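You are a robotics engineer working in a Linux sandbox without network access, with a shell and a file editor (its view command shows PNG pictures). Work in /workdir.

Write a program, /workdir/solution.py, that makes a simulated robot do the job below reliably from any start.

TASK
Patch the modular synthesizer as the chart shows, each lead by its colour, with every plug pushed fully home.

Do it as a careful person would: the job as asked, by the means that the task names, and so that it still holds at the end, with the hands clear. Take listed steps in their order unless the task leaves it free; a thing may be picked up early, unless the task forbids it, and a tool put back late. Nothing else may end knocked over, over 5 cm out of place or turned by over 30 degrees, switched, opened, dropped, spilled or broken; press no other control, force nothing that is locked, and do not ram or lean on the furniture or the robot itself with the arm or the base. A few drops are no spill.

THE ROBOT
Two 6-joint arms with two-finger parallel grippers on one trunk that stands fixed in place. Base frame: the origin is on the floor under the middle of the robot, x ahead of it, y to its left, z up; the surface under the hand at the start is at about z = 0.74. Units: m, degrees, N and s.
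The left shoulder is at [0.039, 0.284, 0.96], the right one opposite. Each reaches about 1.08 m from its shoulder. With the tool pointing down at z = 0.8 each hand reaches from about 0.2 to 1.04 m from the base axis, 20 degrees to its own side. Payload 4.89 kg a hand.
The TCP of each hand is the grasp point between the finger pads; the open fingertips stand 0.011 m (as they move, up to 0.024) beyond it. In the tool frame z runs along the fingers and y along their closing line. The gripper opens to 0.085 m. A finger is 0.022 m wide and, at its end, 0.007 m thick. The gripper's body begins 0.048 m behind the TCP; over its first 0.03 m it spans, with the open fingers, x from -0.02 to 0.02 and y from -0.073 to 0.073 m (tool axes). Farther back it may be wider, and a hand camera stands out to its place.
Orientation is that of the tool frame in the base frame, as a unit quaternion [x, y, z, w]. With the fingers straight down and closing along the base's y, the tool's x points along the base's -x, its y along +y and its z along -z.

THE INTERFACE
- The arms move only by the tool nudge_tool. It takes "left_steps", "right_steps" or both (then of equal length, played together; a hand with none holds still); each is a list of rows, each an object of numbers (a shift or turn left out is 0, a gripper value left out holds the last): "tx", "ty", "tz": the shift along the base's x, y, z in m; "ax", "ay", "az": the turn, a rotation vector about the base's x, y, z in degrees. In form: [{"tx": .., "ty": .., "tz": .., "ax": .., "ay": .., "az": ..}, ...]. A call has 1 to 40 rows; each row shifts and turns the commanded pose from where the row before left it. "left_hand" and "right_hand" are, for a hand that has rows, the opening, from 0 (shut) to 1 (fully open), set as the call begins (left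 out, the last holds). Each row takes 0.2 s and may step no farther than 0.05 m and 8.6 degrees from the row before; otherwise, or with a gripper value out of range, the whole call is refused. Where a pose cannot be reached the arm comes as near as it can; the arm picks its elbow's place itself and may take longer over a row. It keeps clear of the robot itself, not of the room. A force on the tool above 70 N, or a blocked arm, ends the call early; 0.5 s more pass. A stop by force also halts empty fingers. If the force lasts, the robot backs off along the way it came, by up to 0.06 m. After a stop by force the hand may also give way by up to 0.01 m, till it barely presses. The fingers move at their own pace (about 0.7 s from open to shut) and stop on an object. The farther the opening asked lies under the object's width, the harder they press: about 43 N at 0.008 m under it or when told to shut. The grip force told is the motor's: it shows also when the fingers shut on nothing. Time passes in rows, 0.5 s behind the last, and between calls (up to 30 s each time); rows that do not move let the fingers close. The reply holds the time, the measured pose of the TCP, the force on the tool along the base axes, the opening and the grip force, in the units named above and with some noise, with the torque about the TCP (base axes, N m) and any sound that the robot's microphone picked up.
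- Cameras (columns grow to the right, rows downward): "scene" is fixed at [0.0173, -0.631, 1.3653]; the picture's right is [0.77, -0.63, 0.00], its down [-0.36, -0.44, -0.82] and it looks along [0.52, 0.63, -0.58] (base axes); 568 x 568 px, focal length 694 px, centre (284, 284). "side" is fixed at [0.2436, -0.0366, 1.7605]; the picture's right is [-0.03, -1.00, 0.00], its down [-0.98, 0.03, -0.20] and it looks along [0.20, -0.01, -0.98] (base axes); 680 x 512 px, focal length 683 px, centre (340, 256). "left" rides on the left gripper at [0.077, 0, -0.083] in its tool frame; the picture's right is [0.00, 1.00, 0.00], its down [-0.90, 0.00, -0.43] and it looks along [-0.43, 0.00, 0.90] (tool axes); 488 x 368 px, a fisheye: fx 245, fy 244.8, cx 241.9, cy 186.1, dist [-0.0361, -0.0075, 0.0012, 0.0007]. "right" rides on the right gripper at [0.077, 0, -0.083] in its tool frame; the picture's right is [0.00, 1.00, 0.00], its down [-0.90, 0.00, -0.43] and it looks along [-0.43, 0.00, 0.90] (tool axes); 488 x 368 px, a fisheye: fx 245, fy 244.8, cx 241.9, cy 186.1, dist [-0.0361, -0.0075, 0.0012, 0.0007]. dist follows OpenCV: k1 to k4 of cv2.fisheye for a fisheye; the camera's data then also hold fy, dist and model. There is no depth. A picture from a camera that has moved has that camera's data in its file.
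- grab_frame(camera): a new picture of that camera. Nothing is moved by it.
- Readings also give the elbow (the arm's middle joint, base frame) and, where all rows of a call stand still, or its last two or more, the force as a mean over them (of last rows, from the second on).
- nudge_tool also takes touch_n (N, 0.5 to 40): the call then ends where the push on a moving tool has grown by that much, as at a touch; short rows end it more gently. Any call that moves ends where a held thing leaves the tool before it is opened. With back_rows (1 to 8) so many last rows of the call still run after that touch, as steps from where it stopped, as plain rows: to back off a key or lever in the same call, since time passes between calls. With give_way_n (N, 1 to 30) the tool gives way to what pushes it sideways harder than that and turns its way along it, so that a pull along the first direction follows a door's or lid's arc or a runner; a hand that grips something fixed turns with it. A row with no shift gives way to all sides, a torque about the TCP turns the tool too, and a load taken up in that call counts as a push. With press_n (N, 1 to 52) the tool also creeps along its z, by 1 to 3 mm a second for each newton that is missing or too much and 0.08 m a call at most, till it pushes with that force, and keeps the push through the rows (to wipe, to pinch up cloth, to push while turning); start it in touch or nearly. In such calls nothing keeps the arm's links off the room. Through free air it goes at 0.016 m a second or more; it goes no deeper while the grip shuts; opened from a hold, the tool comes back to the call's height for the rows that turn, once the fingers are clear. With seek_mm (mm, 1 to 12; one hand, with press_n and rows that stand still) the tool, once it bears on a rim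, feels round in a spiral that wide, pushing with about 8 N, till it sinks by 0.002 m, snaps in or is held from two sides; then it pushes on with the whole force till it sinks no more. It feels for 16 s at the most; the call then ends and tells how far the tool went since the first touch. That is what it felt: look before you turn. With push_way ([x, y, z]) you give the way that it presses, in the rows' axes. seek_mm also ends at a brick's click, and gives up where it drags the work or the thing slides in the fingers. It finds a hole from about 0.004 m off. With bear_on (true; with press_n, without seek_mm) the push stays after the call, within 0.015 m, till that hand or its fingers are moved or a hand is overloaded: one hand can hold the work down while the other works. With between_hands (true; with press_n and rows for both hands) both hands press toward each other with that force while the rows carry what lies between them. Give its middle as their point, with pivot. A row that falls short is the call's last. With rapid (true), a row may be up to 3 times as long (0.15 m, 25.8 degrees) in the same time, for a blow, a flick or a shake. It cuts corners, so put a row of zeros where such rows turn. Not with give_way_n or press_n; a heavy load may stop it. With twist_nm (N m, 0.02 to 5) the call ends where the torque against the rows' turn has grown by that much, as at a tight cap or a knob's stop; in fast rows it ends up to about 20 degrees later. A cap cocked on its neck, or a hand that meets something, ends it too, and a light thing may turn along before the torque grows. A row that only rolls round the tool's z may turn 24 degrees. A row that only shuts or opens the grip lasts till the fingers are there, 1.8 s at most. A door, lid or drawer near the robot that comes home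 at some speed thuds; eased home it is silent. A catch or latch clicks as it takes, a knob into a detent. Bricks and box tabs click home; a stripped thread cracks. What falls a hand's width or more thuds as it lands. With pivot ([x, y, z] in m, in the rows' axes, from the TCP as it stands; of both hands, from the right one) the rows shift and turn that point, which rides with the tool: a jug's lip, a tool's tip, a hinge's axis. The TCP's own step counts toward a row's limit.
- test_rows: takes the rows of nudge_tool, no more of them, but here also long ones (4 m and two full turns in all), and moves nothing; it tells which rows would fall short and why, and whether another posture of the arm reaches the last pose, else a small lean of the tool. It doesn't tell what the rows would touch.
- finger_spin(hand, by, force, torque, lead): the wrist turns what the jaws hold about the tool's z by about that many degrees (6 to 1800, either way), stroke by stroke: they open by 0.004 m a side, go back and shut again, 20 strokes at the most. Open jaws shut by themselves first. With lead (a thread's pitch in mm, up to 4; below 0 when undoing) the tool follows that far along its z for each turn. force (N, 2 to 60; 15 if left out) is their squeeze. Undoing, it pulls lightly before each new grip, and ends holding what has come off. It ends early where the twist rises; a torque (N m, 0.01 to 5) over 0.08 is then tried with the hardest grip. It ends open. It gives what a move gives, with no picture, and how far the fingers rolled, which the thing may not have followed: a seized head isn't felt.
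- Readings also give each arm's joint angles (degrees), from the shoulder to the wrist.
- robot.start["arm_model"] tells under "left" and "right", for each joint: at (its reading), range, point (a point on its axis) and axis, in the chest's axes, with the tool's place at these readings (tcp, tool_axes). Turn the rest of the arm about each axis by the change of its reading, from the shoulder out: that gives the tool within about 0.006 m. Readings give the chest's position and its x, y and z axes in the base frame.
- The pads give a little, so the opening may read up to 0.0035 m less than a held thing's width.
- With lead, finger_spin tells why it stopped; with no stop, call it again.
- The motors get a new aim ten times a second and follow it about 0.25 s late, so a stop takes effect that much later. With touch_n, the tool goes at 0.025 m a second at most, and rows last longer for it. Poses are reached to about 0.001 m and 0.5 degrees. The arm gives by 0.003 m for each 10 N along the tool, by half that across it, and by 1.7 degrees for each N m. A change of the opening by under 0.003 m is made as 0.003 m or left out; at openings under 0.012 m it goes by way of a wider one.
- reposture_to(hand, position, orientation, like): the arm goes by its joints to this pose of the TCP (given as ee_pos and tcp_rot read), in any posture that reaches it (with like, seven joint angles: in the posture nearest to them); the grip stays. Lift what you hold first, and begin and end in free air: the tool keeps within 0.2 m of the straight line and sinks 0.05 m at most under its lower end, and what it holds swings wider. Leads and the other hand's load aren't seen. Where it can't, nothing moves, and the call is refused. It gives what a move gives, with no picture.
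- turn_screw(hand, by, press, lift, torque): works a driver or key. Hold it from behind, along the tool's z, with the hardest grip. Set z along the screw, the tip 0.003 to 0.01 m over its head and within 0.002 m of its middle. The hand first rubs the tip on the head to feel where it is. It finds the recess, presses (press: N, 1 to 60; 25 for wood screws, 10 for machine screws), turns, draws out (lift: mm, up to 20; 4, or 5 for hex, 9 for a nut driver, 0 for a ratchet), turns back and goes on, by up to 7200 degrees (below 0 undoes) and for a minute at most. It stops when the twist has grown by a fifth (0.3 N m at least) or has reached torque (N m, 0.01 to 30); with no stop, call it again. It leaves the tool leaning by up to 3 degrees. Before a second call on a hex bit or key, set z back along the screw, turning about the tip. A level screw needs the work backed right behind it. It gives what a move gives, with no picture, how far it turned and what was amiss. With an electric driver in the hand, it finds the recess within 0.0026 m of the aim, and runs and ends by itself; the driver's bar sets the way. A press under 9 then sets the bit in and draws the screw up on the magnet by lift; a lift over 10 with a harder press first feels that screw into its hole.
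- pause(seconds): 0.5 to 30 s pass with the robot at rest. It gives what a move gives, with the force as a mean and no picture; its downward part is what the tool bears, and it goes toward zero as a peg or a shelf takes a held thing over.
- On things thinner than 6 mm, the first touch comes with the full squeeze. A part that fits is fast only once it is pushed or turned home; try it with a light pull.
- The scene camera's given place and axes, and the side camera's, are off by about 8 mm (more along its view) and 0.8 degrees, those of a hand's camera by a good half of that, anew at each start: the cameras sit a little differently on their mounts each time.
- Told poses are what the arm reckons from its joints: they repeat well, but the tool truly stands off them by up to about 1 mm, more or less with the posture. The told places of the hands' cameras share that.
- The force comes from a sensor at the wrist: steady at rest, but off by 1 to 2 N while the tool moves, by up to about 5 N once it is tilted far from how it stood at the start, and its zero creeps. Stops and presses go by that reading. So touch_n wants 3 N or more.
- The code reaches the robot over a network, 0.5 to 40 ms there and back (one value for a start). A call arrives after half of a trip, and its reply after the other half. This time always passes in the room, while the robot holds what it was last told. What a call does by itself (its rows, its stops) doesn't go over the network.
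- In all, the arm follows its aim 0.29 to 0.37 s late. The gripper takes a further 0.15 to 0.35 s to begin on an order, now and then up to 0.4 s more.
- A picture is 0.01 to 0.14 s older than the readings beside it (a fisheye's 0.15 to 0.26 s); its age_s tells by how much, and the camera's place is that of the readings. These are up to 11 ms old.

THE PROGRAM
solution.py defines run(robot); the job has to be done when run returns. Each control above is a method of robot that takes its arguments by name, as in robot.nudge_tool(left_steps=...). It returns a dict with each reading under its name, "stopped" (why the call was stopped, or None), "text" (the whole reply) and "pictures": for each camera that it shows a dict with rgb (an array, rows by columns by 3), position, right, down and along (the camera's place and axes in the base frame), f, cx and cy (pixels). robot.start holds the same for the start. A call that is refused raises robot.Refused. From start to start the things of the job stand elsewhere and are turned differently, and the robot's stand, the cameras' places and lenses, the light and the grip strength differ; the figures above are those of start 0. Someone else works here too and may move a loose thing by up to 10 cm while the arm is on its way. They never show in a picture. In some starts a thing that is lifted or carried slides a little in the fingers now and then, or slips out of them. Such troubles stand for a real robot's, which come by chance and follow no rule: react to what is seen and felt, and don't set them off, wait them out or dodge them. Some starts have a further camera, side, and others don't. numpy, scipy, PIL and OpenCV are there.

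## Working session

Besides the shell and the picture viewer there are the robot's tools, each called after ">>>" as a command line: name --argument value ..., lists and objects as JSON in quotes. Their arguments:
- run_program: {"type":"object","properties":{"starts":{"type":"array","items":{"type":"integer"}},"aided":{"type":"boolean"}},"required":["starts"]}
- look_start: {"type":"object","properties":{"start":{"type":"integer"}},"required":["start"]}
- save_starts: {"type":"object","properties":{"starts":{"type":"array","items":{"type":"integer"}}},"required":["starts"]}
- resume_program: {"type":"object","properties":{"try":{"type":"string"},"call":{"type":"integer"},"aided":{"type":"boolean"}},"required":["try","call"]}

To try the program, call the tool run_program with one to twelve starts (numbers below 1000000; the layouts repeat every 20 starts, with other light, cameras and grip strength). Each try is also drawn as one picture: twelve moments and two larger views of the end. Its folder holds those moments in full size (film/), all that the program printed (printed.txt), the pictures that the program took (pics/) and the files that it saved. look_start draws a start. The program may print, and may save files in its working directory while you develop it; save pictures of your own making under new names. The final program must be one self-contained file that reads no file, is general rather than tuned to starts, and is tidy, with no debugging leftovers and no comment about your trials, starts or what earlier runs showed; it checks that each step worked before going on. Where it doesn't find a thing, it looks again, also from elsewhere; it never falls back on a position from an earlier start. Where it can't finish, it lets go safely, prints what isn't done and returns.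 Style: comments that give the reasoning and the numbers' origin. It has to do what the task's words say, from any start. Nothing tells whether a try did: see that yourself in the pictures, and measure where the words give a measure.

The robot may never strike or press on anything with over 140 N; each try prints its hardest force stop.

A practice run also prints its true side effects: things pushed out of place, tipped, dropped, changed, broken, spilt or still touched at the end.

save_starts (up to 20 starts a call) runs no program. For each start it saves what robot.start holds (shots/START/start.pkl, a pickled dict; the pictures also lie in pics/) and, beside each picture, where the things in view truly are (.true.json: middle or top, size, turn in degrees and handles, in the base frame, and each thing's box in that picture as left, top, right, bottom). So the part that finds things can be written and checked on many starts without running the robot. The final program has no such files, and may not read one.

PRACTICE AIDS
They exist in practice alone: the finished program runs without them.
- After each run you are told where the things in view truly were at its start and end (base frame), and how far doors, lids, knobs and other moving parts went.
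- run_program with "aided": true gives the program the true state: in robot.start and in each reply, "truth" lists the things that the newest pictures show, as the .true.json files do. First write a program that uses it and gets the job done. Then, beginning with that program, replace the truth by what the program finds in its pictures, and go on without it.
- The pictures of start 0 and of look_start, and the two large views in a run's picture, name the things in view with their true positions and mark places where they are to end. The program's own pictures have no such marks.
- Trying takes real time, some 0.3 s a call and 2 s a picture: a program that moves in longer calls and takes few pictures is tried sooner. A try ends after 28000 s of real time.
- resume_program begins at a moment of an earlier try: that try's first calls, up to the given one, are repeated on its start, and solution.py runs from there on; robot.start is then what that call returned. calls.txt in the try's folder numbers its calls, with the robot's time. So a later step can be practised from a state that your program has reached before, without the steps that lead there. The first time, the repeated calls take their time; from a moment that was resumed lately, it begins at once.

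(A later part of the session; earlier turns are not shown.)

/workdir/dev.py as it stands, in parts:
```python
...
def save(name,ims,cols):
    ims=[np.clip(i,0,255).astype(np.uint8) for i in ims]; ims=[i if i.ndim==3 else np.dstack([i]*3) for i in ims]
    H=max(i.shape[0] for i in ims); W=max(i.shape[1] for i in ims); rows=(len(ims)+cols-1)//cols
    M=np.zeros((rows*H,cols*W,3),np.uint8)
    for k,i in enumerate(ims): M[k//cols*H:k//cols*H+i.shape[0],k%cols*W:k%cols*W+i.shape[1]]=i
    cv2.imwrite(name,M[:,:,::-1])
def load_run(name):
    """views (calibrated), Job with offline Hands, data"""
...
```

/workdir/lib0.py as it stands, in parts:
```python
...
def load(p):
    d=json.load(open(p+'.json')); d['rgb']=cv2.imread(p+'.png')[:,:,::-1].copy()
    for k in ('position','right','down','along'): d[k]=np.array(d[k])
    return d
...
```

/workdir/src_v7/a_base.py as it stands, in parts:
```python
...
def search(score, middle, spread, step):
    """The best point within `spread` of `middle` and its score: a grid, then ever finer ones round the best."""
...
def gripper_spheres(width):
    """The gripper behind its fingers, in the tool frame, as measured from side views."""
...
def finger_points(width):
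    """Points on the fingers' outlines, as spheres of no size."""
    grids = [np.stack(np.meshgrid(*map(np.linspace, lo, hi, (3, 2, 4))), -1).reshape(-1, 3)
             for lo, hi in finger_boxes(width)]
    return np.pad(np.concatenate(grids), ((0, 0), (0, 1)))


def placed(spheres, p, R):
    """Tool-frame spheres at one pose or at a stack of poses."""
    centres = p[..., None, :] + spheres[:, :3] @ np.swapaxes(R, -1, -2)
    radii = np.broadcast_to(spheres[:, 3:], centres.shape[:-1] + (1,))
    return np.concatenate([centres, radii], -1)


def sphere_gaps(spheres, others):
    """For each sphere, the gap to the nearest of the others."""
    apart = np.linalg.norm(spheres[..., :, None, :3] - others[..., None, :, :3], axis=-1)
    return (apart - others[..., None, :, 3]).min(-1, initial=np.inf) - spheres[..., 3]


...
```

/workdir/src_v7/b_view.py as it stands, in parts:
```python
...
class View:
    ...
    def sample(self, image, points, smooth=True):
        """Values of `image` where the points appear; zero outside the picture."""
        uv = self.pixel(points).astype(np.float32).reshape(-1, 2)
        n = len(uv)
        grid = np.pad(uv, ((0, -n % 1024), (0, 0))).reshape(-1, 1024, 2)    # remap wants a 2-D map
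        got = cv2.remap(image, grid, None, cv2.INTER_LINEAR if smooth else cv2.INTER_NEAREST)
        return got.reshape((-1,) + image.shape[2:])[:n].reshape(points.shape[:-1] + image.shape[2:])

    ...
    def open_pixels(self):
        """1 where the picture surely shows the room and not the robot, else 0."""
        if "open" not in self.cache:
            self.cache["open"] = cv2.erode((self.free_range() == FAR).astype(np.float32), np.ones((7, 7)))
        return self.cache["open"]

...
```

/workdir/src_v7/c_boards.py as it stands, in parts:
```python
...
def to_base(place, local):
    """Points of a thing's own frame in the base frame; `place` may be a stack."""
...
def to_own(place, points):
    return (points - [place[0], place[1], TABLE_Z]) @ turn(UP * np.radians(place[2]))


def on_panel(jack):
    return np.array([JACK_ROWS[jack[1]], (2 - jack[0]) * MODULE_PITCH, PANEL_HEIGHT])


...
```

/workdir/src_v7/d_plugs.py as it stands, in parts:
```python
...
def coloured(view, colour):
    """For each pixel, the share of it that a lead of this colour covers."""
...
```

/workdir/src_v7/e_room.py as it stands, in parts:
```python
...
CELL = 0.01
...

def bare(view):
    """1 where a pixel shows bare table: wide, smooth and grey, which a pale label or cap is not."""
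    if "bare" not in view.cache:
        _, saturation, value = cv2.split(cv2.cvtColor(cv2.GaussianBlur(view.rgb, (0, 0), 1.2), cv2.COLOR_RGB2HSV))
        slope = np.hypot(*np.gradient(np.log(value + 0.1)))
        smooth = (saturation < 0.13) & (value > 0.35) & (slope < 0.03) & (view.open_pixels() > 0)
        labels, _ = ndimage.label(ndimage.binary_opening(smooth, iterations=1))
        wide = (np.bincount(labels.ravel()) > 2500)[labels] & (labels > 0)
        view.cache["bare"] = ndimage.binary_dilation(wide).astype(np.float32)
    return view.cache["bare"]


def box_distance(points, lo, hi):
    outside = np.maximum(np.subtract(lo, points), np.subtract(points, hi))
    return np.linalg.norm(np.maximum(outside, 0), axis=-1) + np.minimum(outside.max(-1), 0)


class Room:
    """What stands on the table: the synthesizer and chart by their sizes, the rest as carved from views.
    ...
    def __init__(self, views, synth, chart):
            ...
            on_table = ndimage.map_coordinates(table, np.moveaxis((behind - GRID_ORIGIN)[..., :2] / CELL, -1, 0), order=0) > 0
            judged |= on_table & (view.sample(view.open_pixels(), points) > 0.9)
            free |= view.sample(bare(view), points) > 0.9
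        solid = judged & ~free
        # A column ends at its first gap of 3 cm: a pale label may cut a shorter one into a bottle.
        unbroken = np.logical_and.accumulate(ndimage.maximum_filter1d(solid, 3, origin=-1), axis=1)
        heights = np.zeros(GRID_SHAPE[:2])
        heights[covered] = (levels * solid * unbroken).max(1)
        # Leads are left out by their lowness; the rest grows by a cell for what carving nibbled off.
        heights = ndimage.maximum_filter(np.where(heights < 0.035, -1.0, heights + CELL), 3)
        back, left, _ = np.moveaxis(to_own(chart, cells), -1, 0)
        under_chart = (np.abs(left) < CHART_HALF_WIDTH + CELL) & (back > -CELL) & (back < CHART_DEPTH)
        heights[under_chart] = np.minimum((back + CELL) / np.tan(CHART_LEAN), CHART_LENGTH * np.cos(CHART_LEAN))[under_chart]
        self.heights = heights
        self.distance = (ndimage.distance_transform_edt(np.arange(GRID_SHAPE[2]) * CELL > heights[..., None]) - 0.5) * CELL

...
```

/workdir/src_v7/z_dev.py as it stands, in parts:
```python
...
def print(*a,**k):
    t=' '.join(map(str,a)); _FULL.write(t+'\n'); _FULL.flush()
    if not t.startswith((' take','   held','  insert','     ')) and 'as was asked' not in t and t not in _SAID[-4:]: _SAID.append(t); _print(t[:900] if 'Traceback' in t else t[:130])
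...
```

View /workdir/v/a.png

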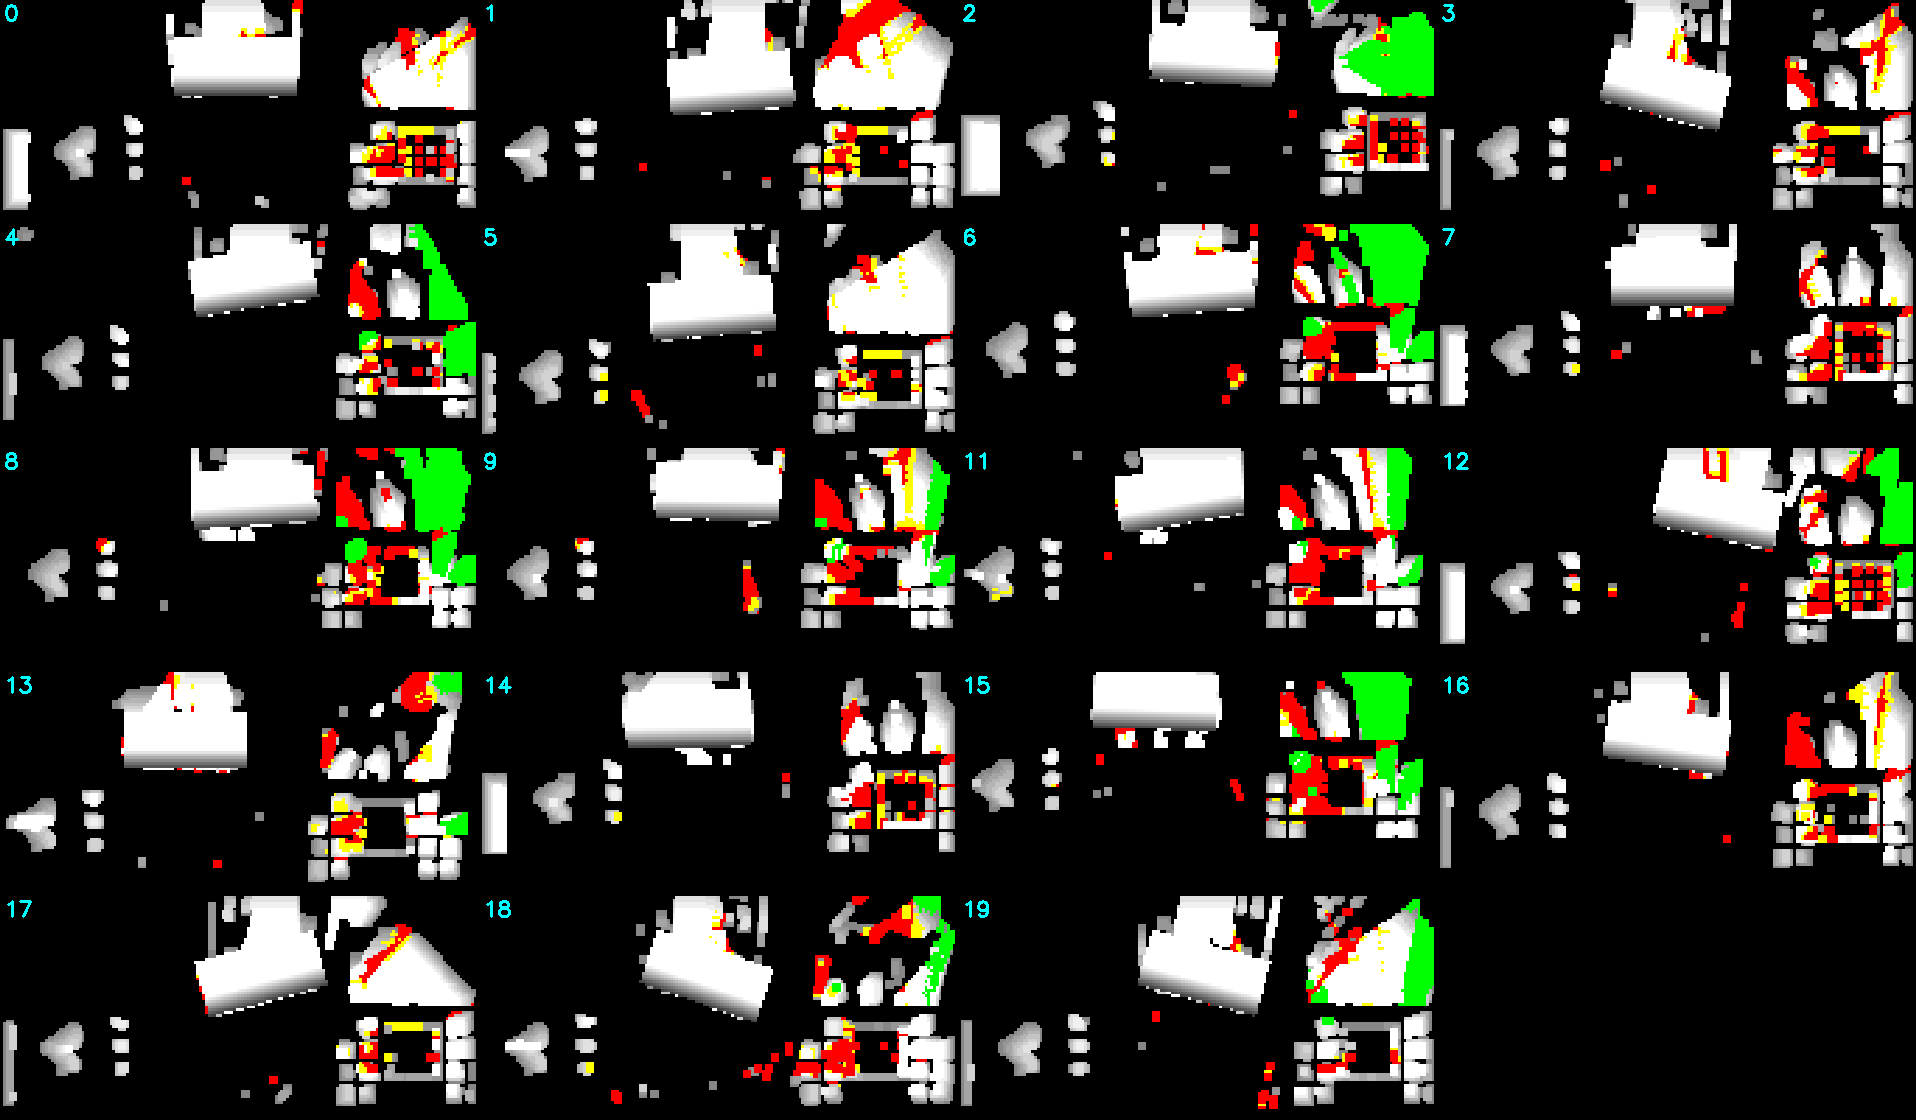

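```bash
cd /workdir; python3 - <<'E'
import re
s=open('src/e_room.py').read()
a=s.index('def bare(view):'); b=s.index('def box_distance')
s=s[:a]+'''def any_lead(view):
    return np.max([coloured(view, colour) for colour in LEAD_COLOURS], axis=0)


def bare(view):
    """1 where a pixel shows bare table: smooth, grey and wide, which a pale label or cap is not.

    A smaller patch counts if cords fence it in and it is as bright as the table beyond them.
    """
    if "bare" not in view.cache:
        _, saturation, value = cv2.split(cv2.cvtColor(cv2.GaussianBlur(view.rgb, (0, 0), 1.2), cv2.COLOR_RGB2HSV))
        slope = np.hypot(*np.gradient(np.log(value + 0.1)))
        smooth = (saturation < 0.13) & (value > 0.35) & (slope < 0.03) & (view.open_pixels() > 0)
        labels, count = ndimage.label(ndimage.binary_opening(smooth, iterations=1))
        sizes = np.bincount(labels.ravel())[labels] * (labels > 0)
        beyond = value[tuple(ndimage.distance_transform_edt(sizes <= 2500, return_distances=False, return_indices=True))]
        leads = any_lead(view) > 0.5
        cords = leads & ~ndimage.maximum_filter(ndimage.minimum_filter(leads, 9), 21)
        fenced, brightness = (ndimage.mean(image, labels, np.arange(count + 1))[labels]
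                              for image in (ndimage.maximum_filter(cords, 15), value / (beyond + 0.01)))
        table = (sizes > 2500) | (sizes > 100) & (fenced > 0.25) & (np.abs(brightness - 1) < 0.2)
        view.cache["bare"] = ndimage.binary_dilation(table).astype(np.float32)
    return view.cache["bare"]


'''+s[b:]
s=s.replace('''        # Leads are left out by their lowness; the rest grows by a cell for what carving nibbled off.
        heights = ndimage.maximum_filter(np.where(heights < 0.035, -1.0, heights + CELL), 3)
''','''        # Leads are left out by their lowness, though a plug may leave a spike of a cell or two.
        # The rest grows by a cell for what carving nibbled off.
        tall = heights > 0.035
        tall &= (heights > 0.055) | (ndimage.uniform_filter(tall * 25.0, 5) > 3.5)
        heights = ndimage.maximum_filter(np.where(tall, heights + CELL, -1.0), 3)
''')
open('src/e_room.py','w').write(s)
E
cat > t12.py <<'E'
from dev import *
OLD={}
exec(''.join(open(f).read() for f in sorted(glob.glob('src_v7/[a-h]_*.py'))),OLD)
runs=json.load(open('v/layout_runs.json')); ims=[]
for s in sorted(runs,key=int):
    if s=='10': continue
    vs,job=load_run(runs[s]); d=pickle.load(open(f'runs/{runs[s]}/views.pkl','rb'))
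    synth=d['snaps'][0][1]['job']['synth'] if 'snaps' in d else job.synth
    views=vs[0:6]
    a=OLD['Room'](views,synth,job.chart).heights
    for v in views: v.cache.pop('bare')
    t=time.time(); b=Room(views,synth,job.chart).heights; t=time.time()-t
    a=np.maximum(a,0); b=np.maximum(b,0)
    im=np.dstack([b*1500+(b>0)*60]*3); im[a-b>0.005]=[255,255,0]; im[a-b>0.025]=[255,0,0]; im[b-a>0.005]=[0,255,0]
    im=cv2.resize(im[20:100][::-1,::-1],None,fx=2.8,fy=2.8,interpolation=cv2.INTER_NEAREST); im=np.clip(im,0,255).astype(np.uint8); cv2.putText(im,s,(4,20),0,0.7,(0,255,255),2); ims.append(im)
save('v/a.png',ims,4); print(t)
E
python3 t12.py
```

```text
0.44877004623413086
```

View /workdir/v/a.png

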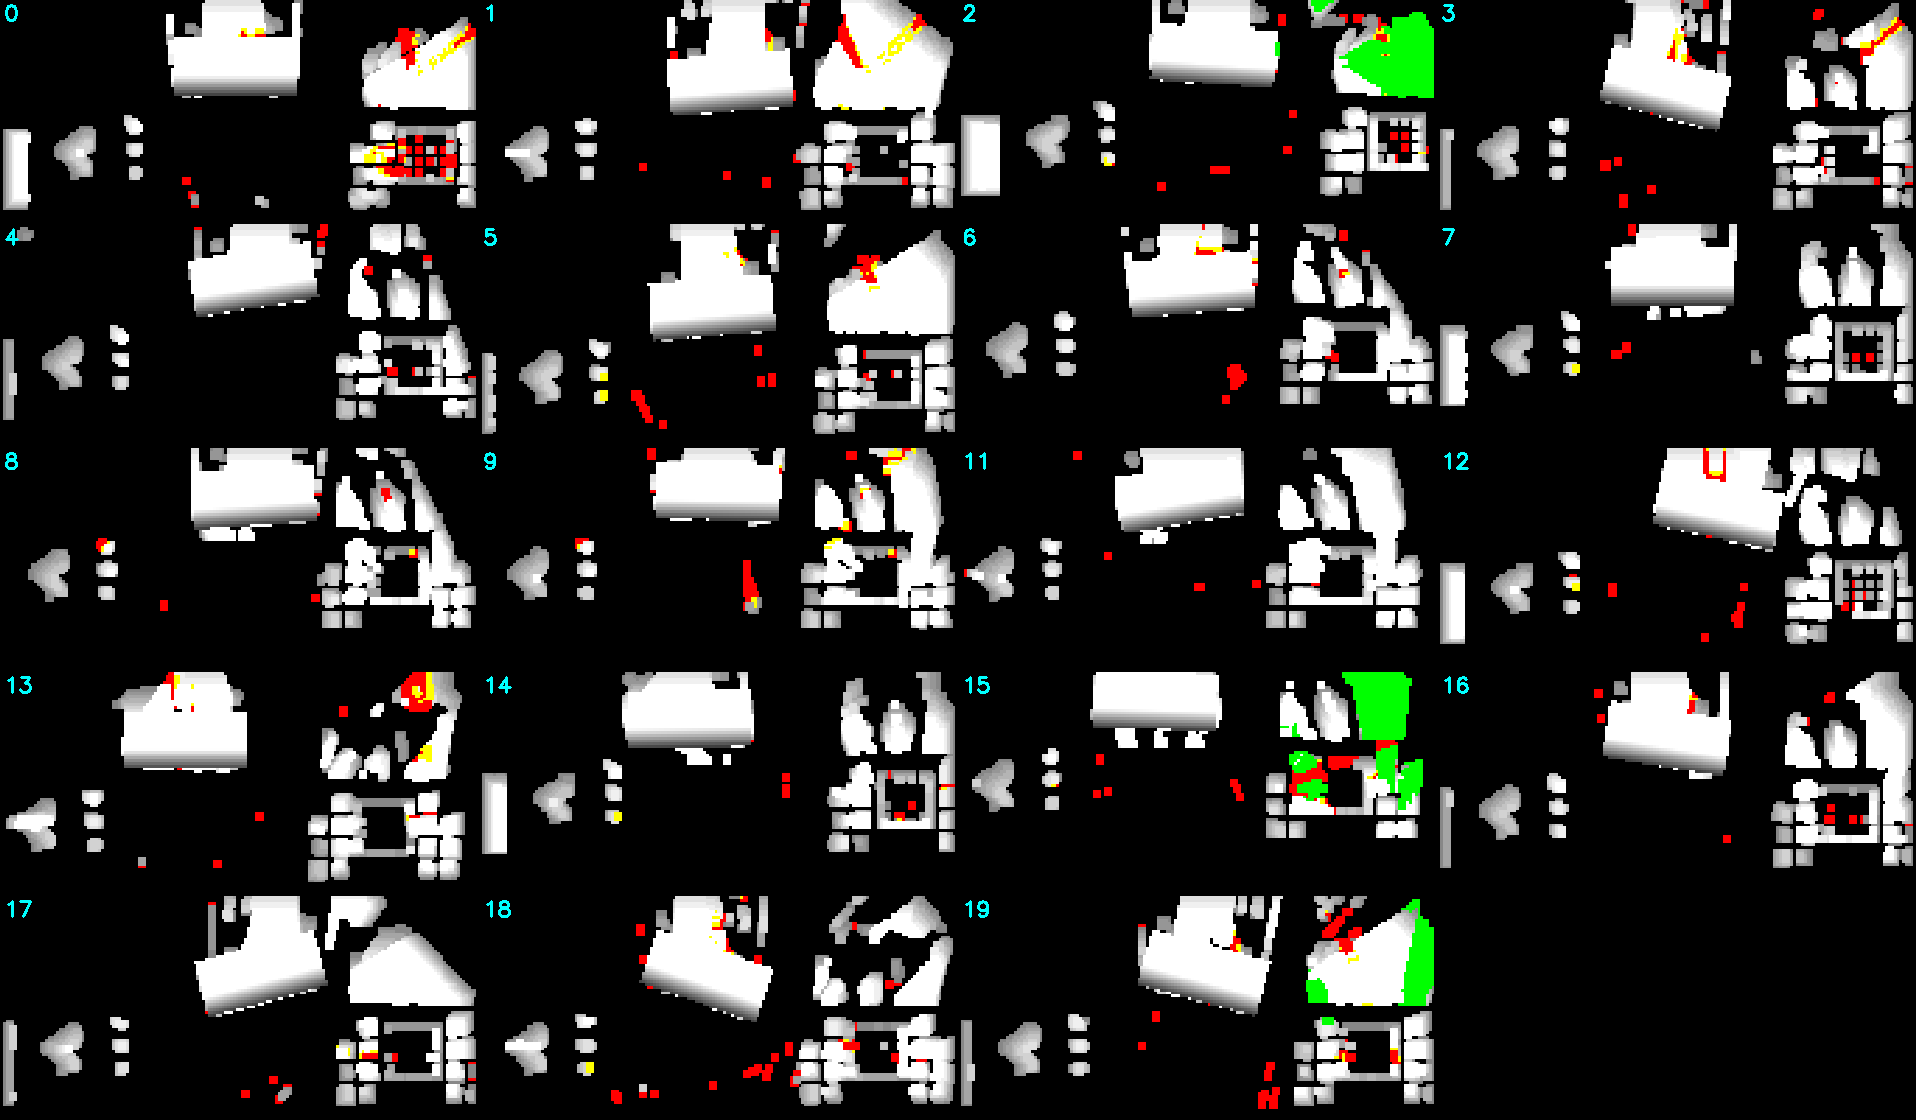

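```bash
cd /workdir; cat > t16.py <<'E'
from dev import *
import re
def crossings(views, colour, others, middle):
    points = np.append(middle[:2], TABLE_Z + 0.005) + 0.001 * np.pad(np.stack(np.mgrid[-170:171, -170:171], -1), ((0, 0), (0, 0), (0, 1)))
    votes = {other: 0 for other in others}
    for view in views:
        labels, _ = ndimage.label(view.sample(coloured(view, colour) * view.open_pixels(), points) > 0.4, np.ones((3, 3)))
        labels *= np.bincount(labels.ravel())[labels] > 25
        gaps = ndimage.maximum_filter(labels, 17) > ndimage.minimum_filter(np.where(labels, labels, labels.size), 17)
        for other in others:
            over = gaps & (view.sample(coloured(view, other), points) > 0.5)
            votes[other] += ndimage.uniform_filter(over * 21.0**2, 21) > 12
    return {o:int(np.max(v)) for o,v in votes.items() if np.max(v)}
if __name__=='__main__':
  for r in sorted(os.listdir('runs')):
    if not '035'<=r[:3]<='039' or r[:3]=='038' or '970' in r: continue
    vs,job=load_run(r); out=[]; done=[]
    for l in open(f'runs/{r}/log.txt'):
        m=re.match(r' take c\d+ v(\d+) (\w+) \w+ \[(.*?)\]',l)
        if m and m[2] not in done:
            k=int(m[1]); p=np.array(m[3].split(),float); done.append(m[2])
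            if p[2]>0.76 or len(done)==5: continue
            oth=[c for c in LEAD_COLOURS if c not in done]
            a,b=crossings(vs[k-3:k],m[2],oth,p),crossings(vs[k-9:k-3],m[2],oth,p)
            if a or b: out.append((m[2],k,a,b))
    print(r,int(r.split('start')[1])%20,out,flush=True)
E
python3 t16.py
```

```text
035_start0 0 []
035_start1 1 []
035_start12 12 [('red', 27, {}, {'orange': 3, 'yellow': 2})]
035_start18 18 []
035_start2 2 []
035_start5 5 [('red', 27, {'yellow': 2}, {'orange': 2, 'yellow': 1})]
036_start11 11 [('red', 27, {'orange': 3, 'yellow': 3}, {'orange': 2, 'yellow': 2}), ('blue', 49, {'orange': 2}, {})]
036_start12 12 [('red', 27, {}, {'orange': 3, 'yellow': 2})]
036_start15 15 []
036_start18 18 []
036_start7 7 []
036_start9 9 [('green', 65, {'orange': 1}, {'orange': 2})]
037_start16 16 [('blue', 56, {'green': 1}, {'green': 1})]
037_start17 17 []
037_start19 19 [('orange', 104, {}, {'yellow': 1})]
037_start24 4 [('blue', 48, {'orange': 1}, {'orange': 1})]
037_start31 11 [('red', 27, {'orange': 3, 'yellow': 3}, {'orange': 2, 'yellow': 2}), ('blue', 55, {'orange': 2}, {})]
037_start38 18 []
039_start120 0 []
039_start241 1 [('red', 27, {}, {'orange': 1})]
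039_start362 2 []
039_start483 3 []
039_start605 5 [('red', 27, {'yellow': 3}, {'orange': 1})]
039_start726 6 [('blue', 114, {'green': 3}, {'green': 3})]
039_start848 8 []
```

```bash
cd /workdir; cat > t12.py <<'E'
from dev import *
import re
ims=[]
for r,col in (('039_start362','blue'),('039_start605','red'),('036_start9','blue'),('036_start9','green'),('037_start31','red'),('037_start31','blue'),('036_start12','red'),('037_start16','blue'),('037_start24','blue'),('036_start7','blue')):
    vs,job=load_run(r)
    m=re.search(r' take c\d+ v(\d+) %s \w+ \[(.*?)\]'%col,open(f'runs/{r}/log.txt').read()); k=int(m[1]); p=np.array(m[2].split(),float)
    pts=np.append(p[:2],0.745)+0.001*np.pad(np.stack(np.mgrid[150:-100:-1,125:-125:-1],-1),((0,0),(0,0),(0,1)))
    for v in vs[k-3:k]:
        im=np.clip(v.sample(v.rgb,pts)*125,0,255).astype(np.uint8); cv2.putText(im,r[9:]+col,(4,16),0,0.5,(255,255,0),1); ims.append(im)
save('v/a.png',ims,6)
E
python3 t12.py
```

```text
(no output)
```

View /workdir/v/a.png

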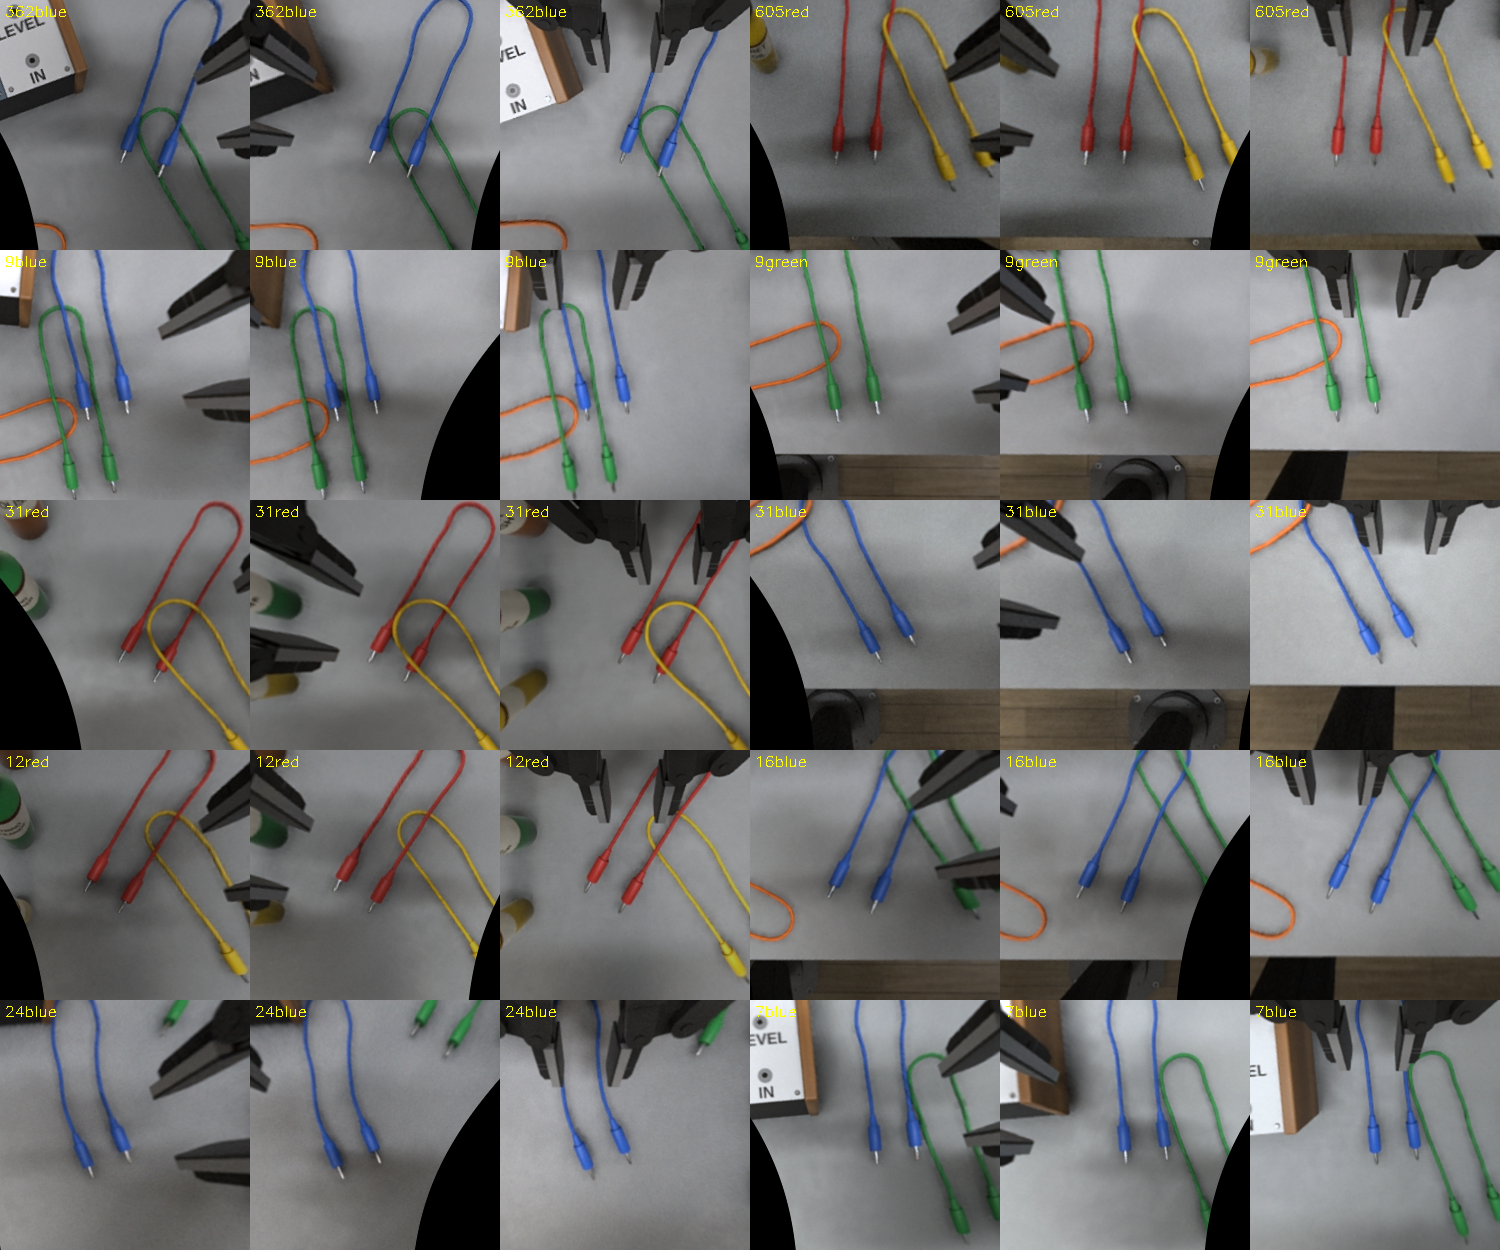

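```bash
cd /workdir; cat > t17.py <<'E'
from dev import *
import re
def hull(views,colour,synth):
    P=to_base(np.array(synth,np.float32),np.stack(np.mgrid[-0.2:0.16:0.005,-0.25:0.25:0.005,0.03:0.22:0.005],-1).reshape(-1,3)).astype(np.float32)
    hit=0; miss=0
    for v in views:
        m=v.sample(cv2.dilate(coloured(v,colour),np.ones((5,5))),P)>0.4; s=v.sample(v.open_pixels(),P)>0.9
        hit=hit+(m&s); miss=miss+(s&~m)
    return P[(hit>=4)&(miss==0)]
J=dict(red=((1,'rear'),(3,'rear')),blue=((2,'rear'),(4,'rear')),green=((0,'rear'),(2,'front')),orange=((3,'front'),(4,'front')))
ims=[]
for r in sorted(os.listdir('runs')):
    if not '036'<=r[:3]<='039' or r[:3]=='038' or '970' in r or '726' in r: continue
    vs,job=load_run(r); out=[]; done=[]; d=pickle.load(open(f'runs/{r}/views.pkl','rb'))
    for l in open(f'runs/{r}/log.txt'):
        m=re.match(r' take c(\d+) v(\d+) (\w+) (\w+) \[(.*?)\]',l)
        if m and m[3] not in done:
            k=int(m[2]); done.append(m[3])
            if len(done)<4 or ('362' in r and len(done)>4): continue
            synth=[s for n,s in d['snaps'] if n>int(m[1])][0]['job']['synth']
            g=vs[k].grippers[m[4]]; S=np.concatenate([placed(np.concatenate([gripper_spheres(g[2]),finger_points(g[2])]),g[0]+z*UP,g[1]) for z in (-0.045,0,0.05,0.1)])
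            gaps=[];ext=[]
            for c in done[:-1]:
                P=hull(vs[k-7:k],c,synth)
                if not len(P): gaps.append(None); continue
                gaps.append(round(float(sphere_gaps(S,np.pad(P,((0,0),(0,1)))).min()),3))
                if len(done)==5 or '362' in r:
                    o=to_own(synth,P); ext.append((c[0],round(float(o[:,0].min()),2),round(float(o[:,2].max()),2),round(float(np.linalg.norm(o-np.mean([on_panel(j) for j in J[c]],0)-0.035*UP,axis=1).max()),2)))
            out.append((m[3][0],min(x for x in gaps if x is not None),ext))
    print(r,out,flush=True)
E
python3 t17.py
```

```text
036_start11 [('o', 0.052, []), ('y', 0.029, [('r', -0.04, 0.15, 0.12), ('b', -0.02, 0.16, 0.08), ('g', -0.07, 0.19, 0.12), ('o', -0.09, 0.21, 0.26)])]
036_start12 [('o', 0.081, []), ('y', 0.042, [('r', -0.02, 0.17, 0.08), ('b', -0.01, 0.16, 0.22), ('g', -0.07, 0.21, 0.13), ('o', -0.06, 0.2, 0.27)])]
036_start15 [('o', 0.029, []), ('y', 0.046, [('r', -0.01, 0.07, 0.07), ('b', -0.02, 0.07, 0.06), ('g', -0.05, 0.1, 0.19), ('o', -0.07, 0.14, 0.24)])]Traceback (most recent call last):
  File "/workdir/t17.py", line 29, in <module>
    out.append((m[3][0],min(x for x in gaps if x is not None),ext))
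                        ~~~^^^^^^^^^^^^^^^^^^^^^^^^^^^^^^^^^^
ValueError: min() iterable argument is empty
```

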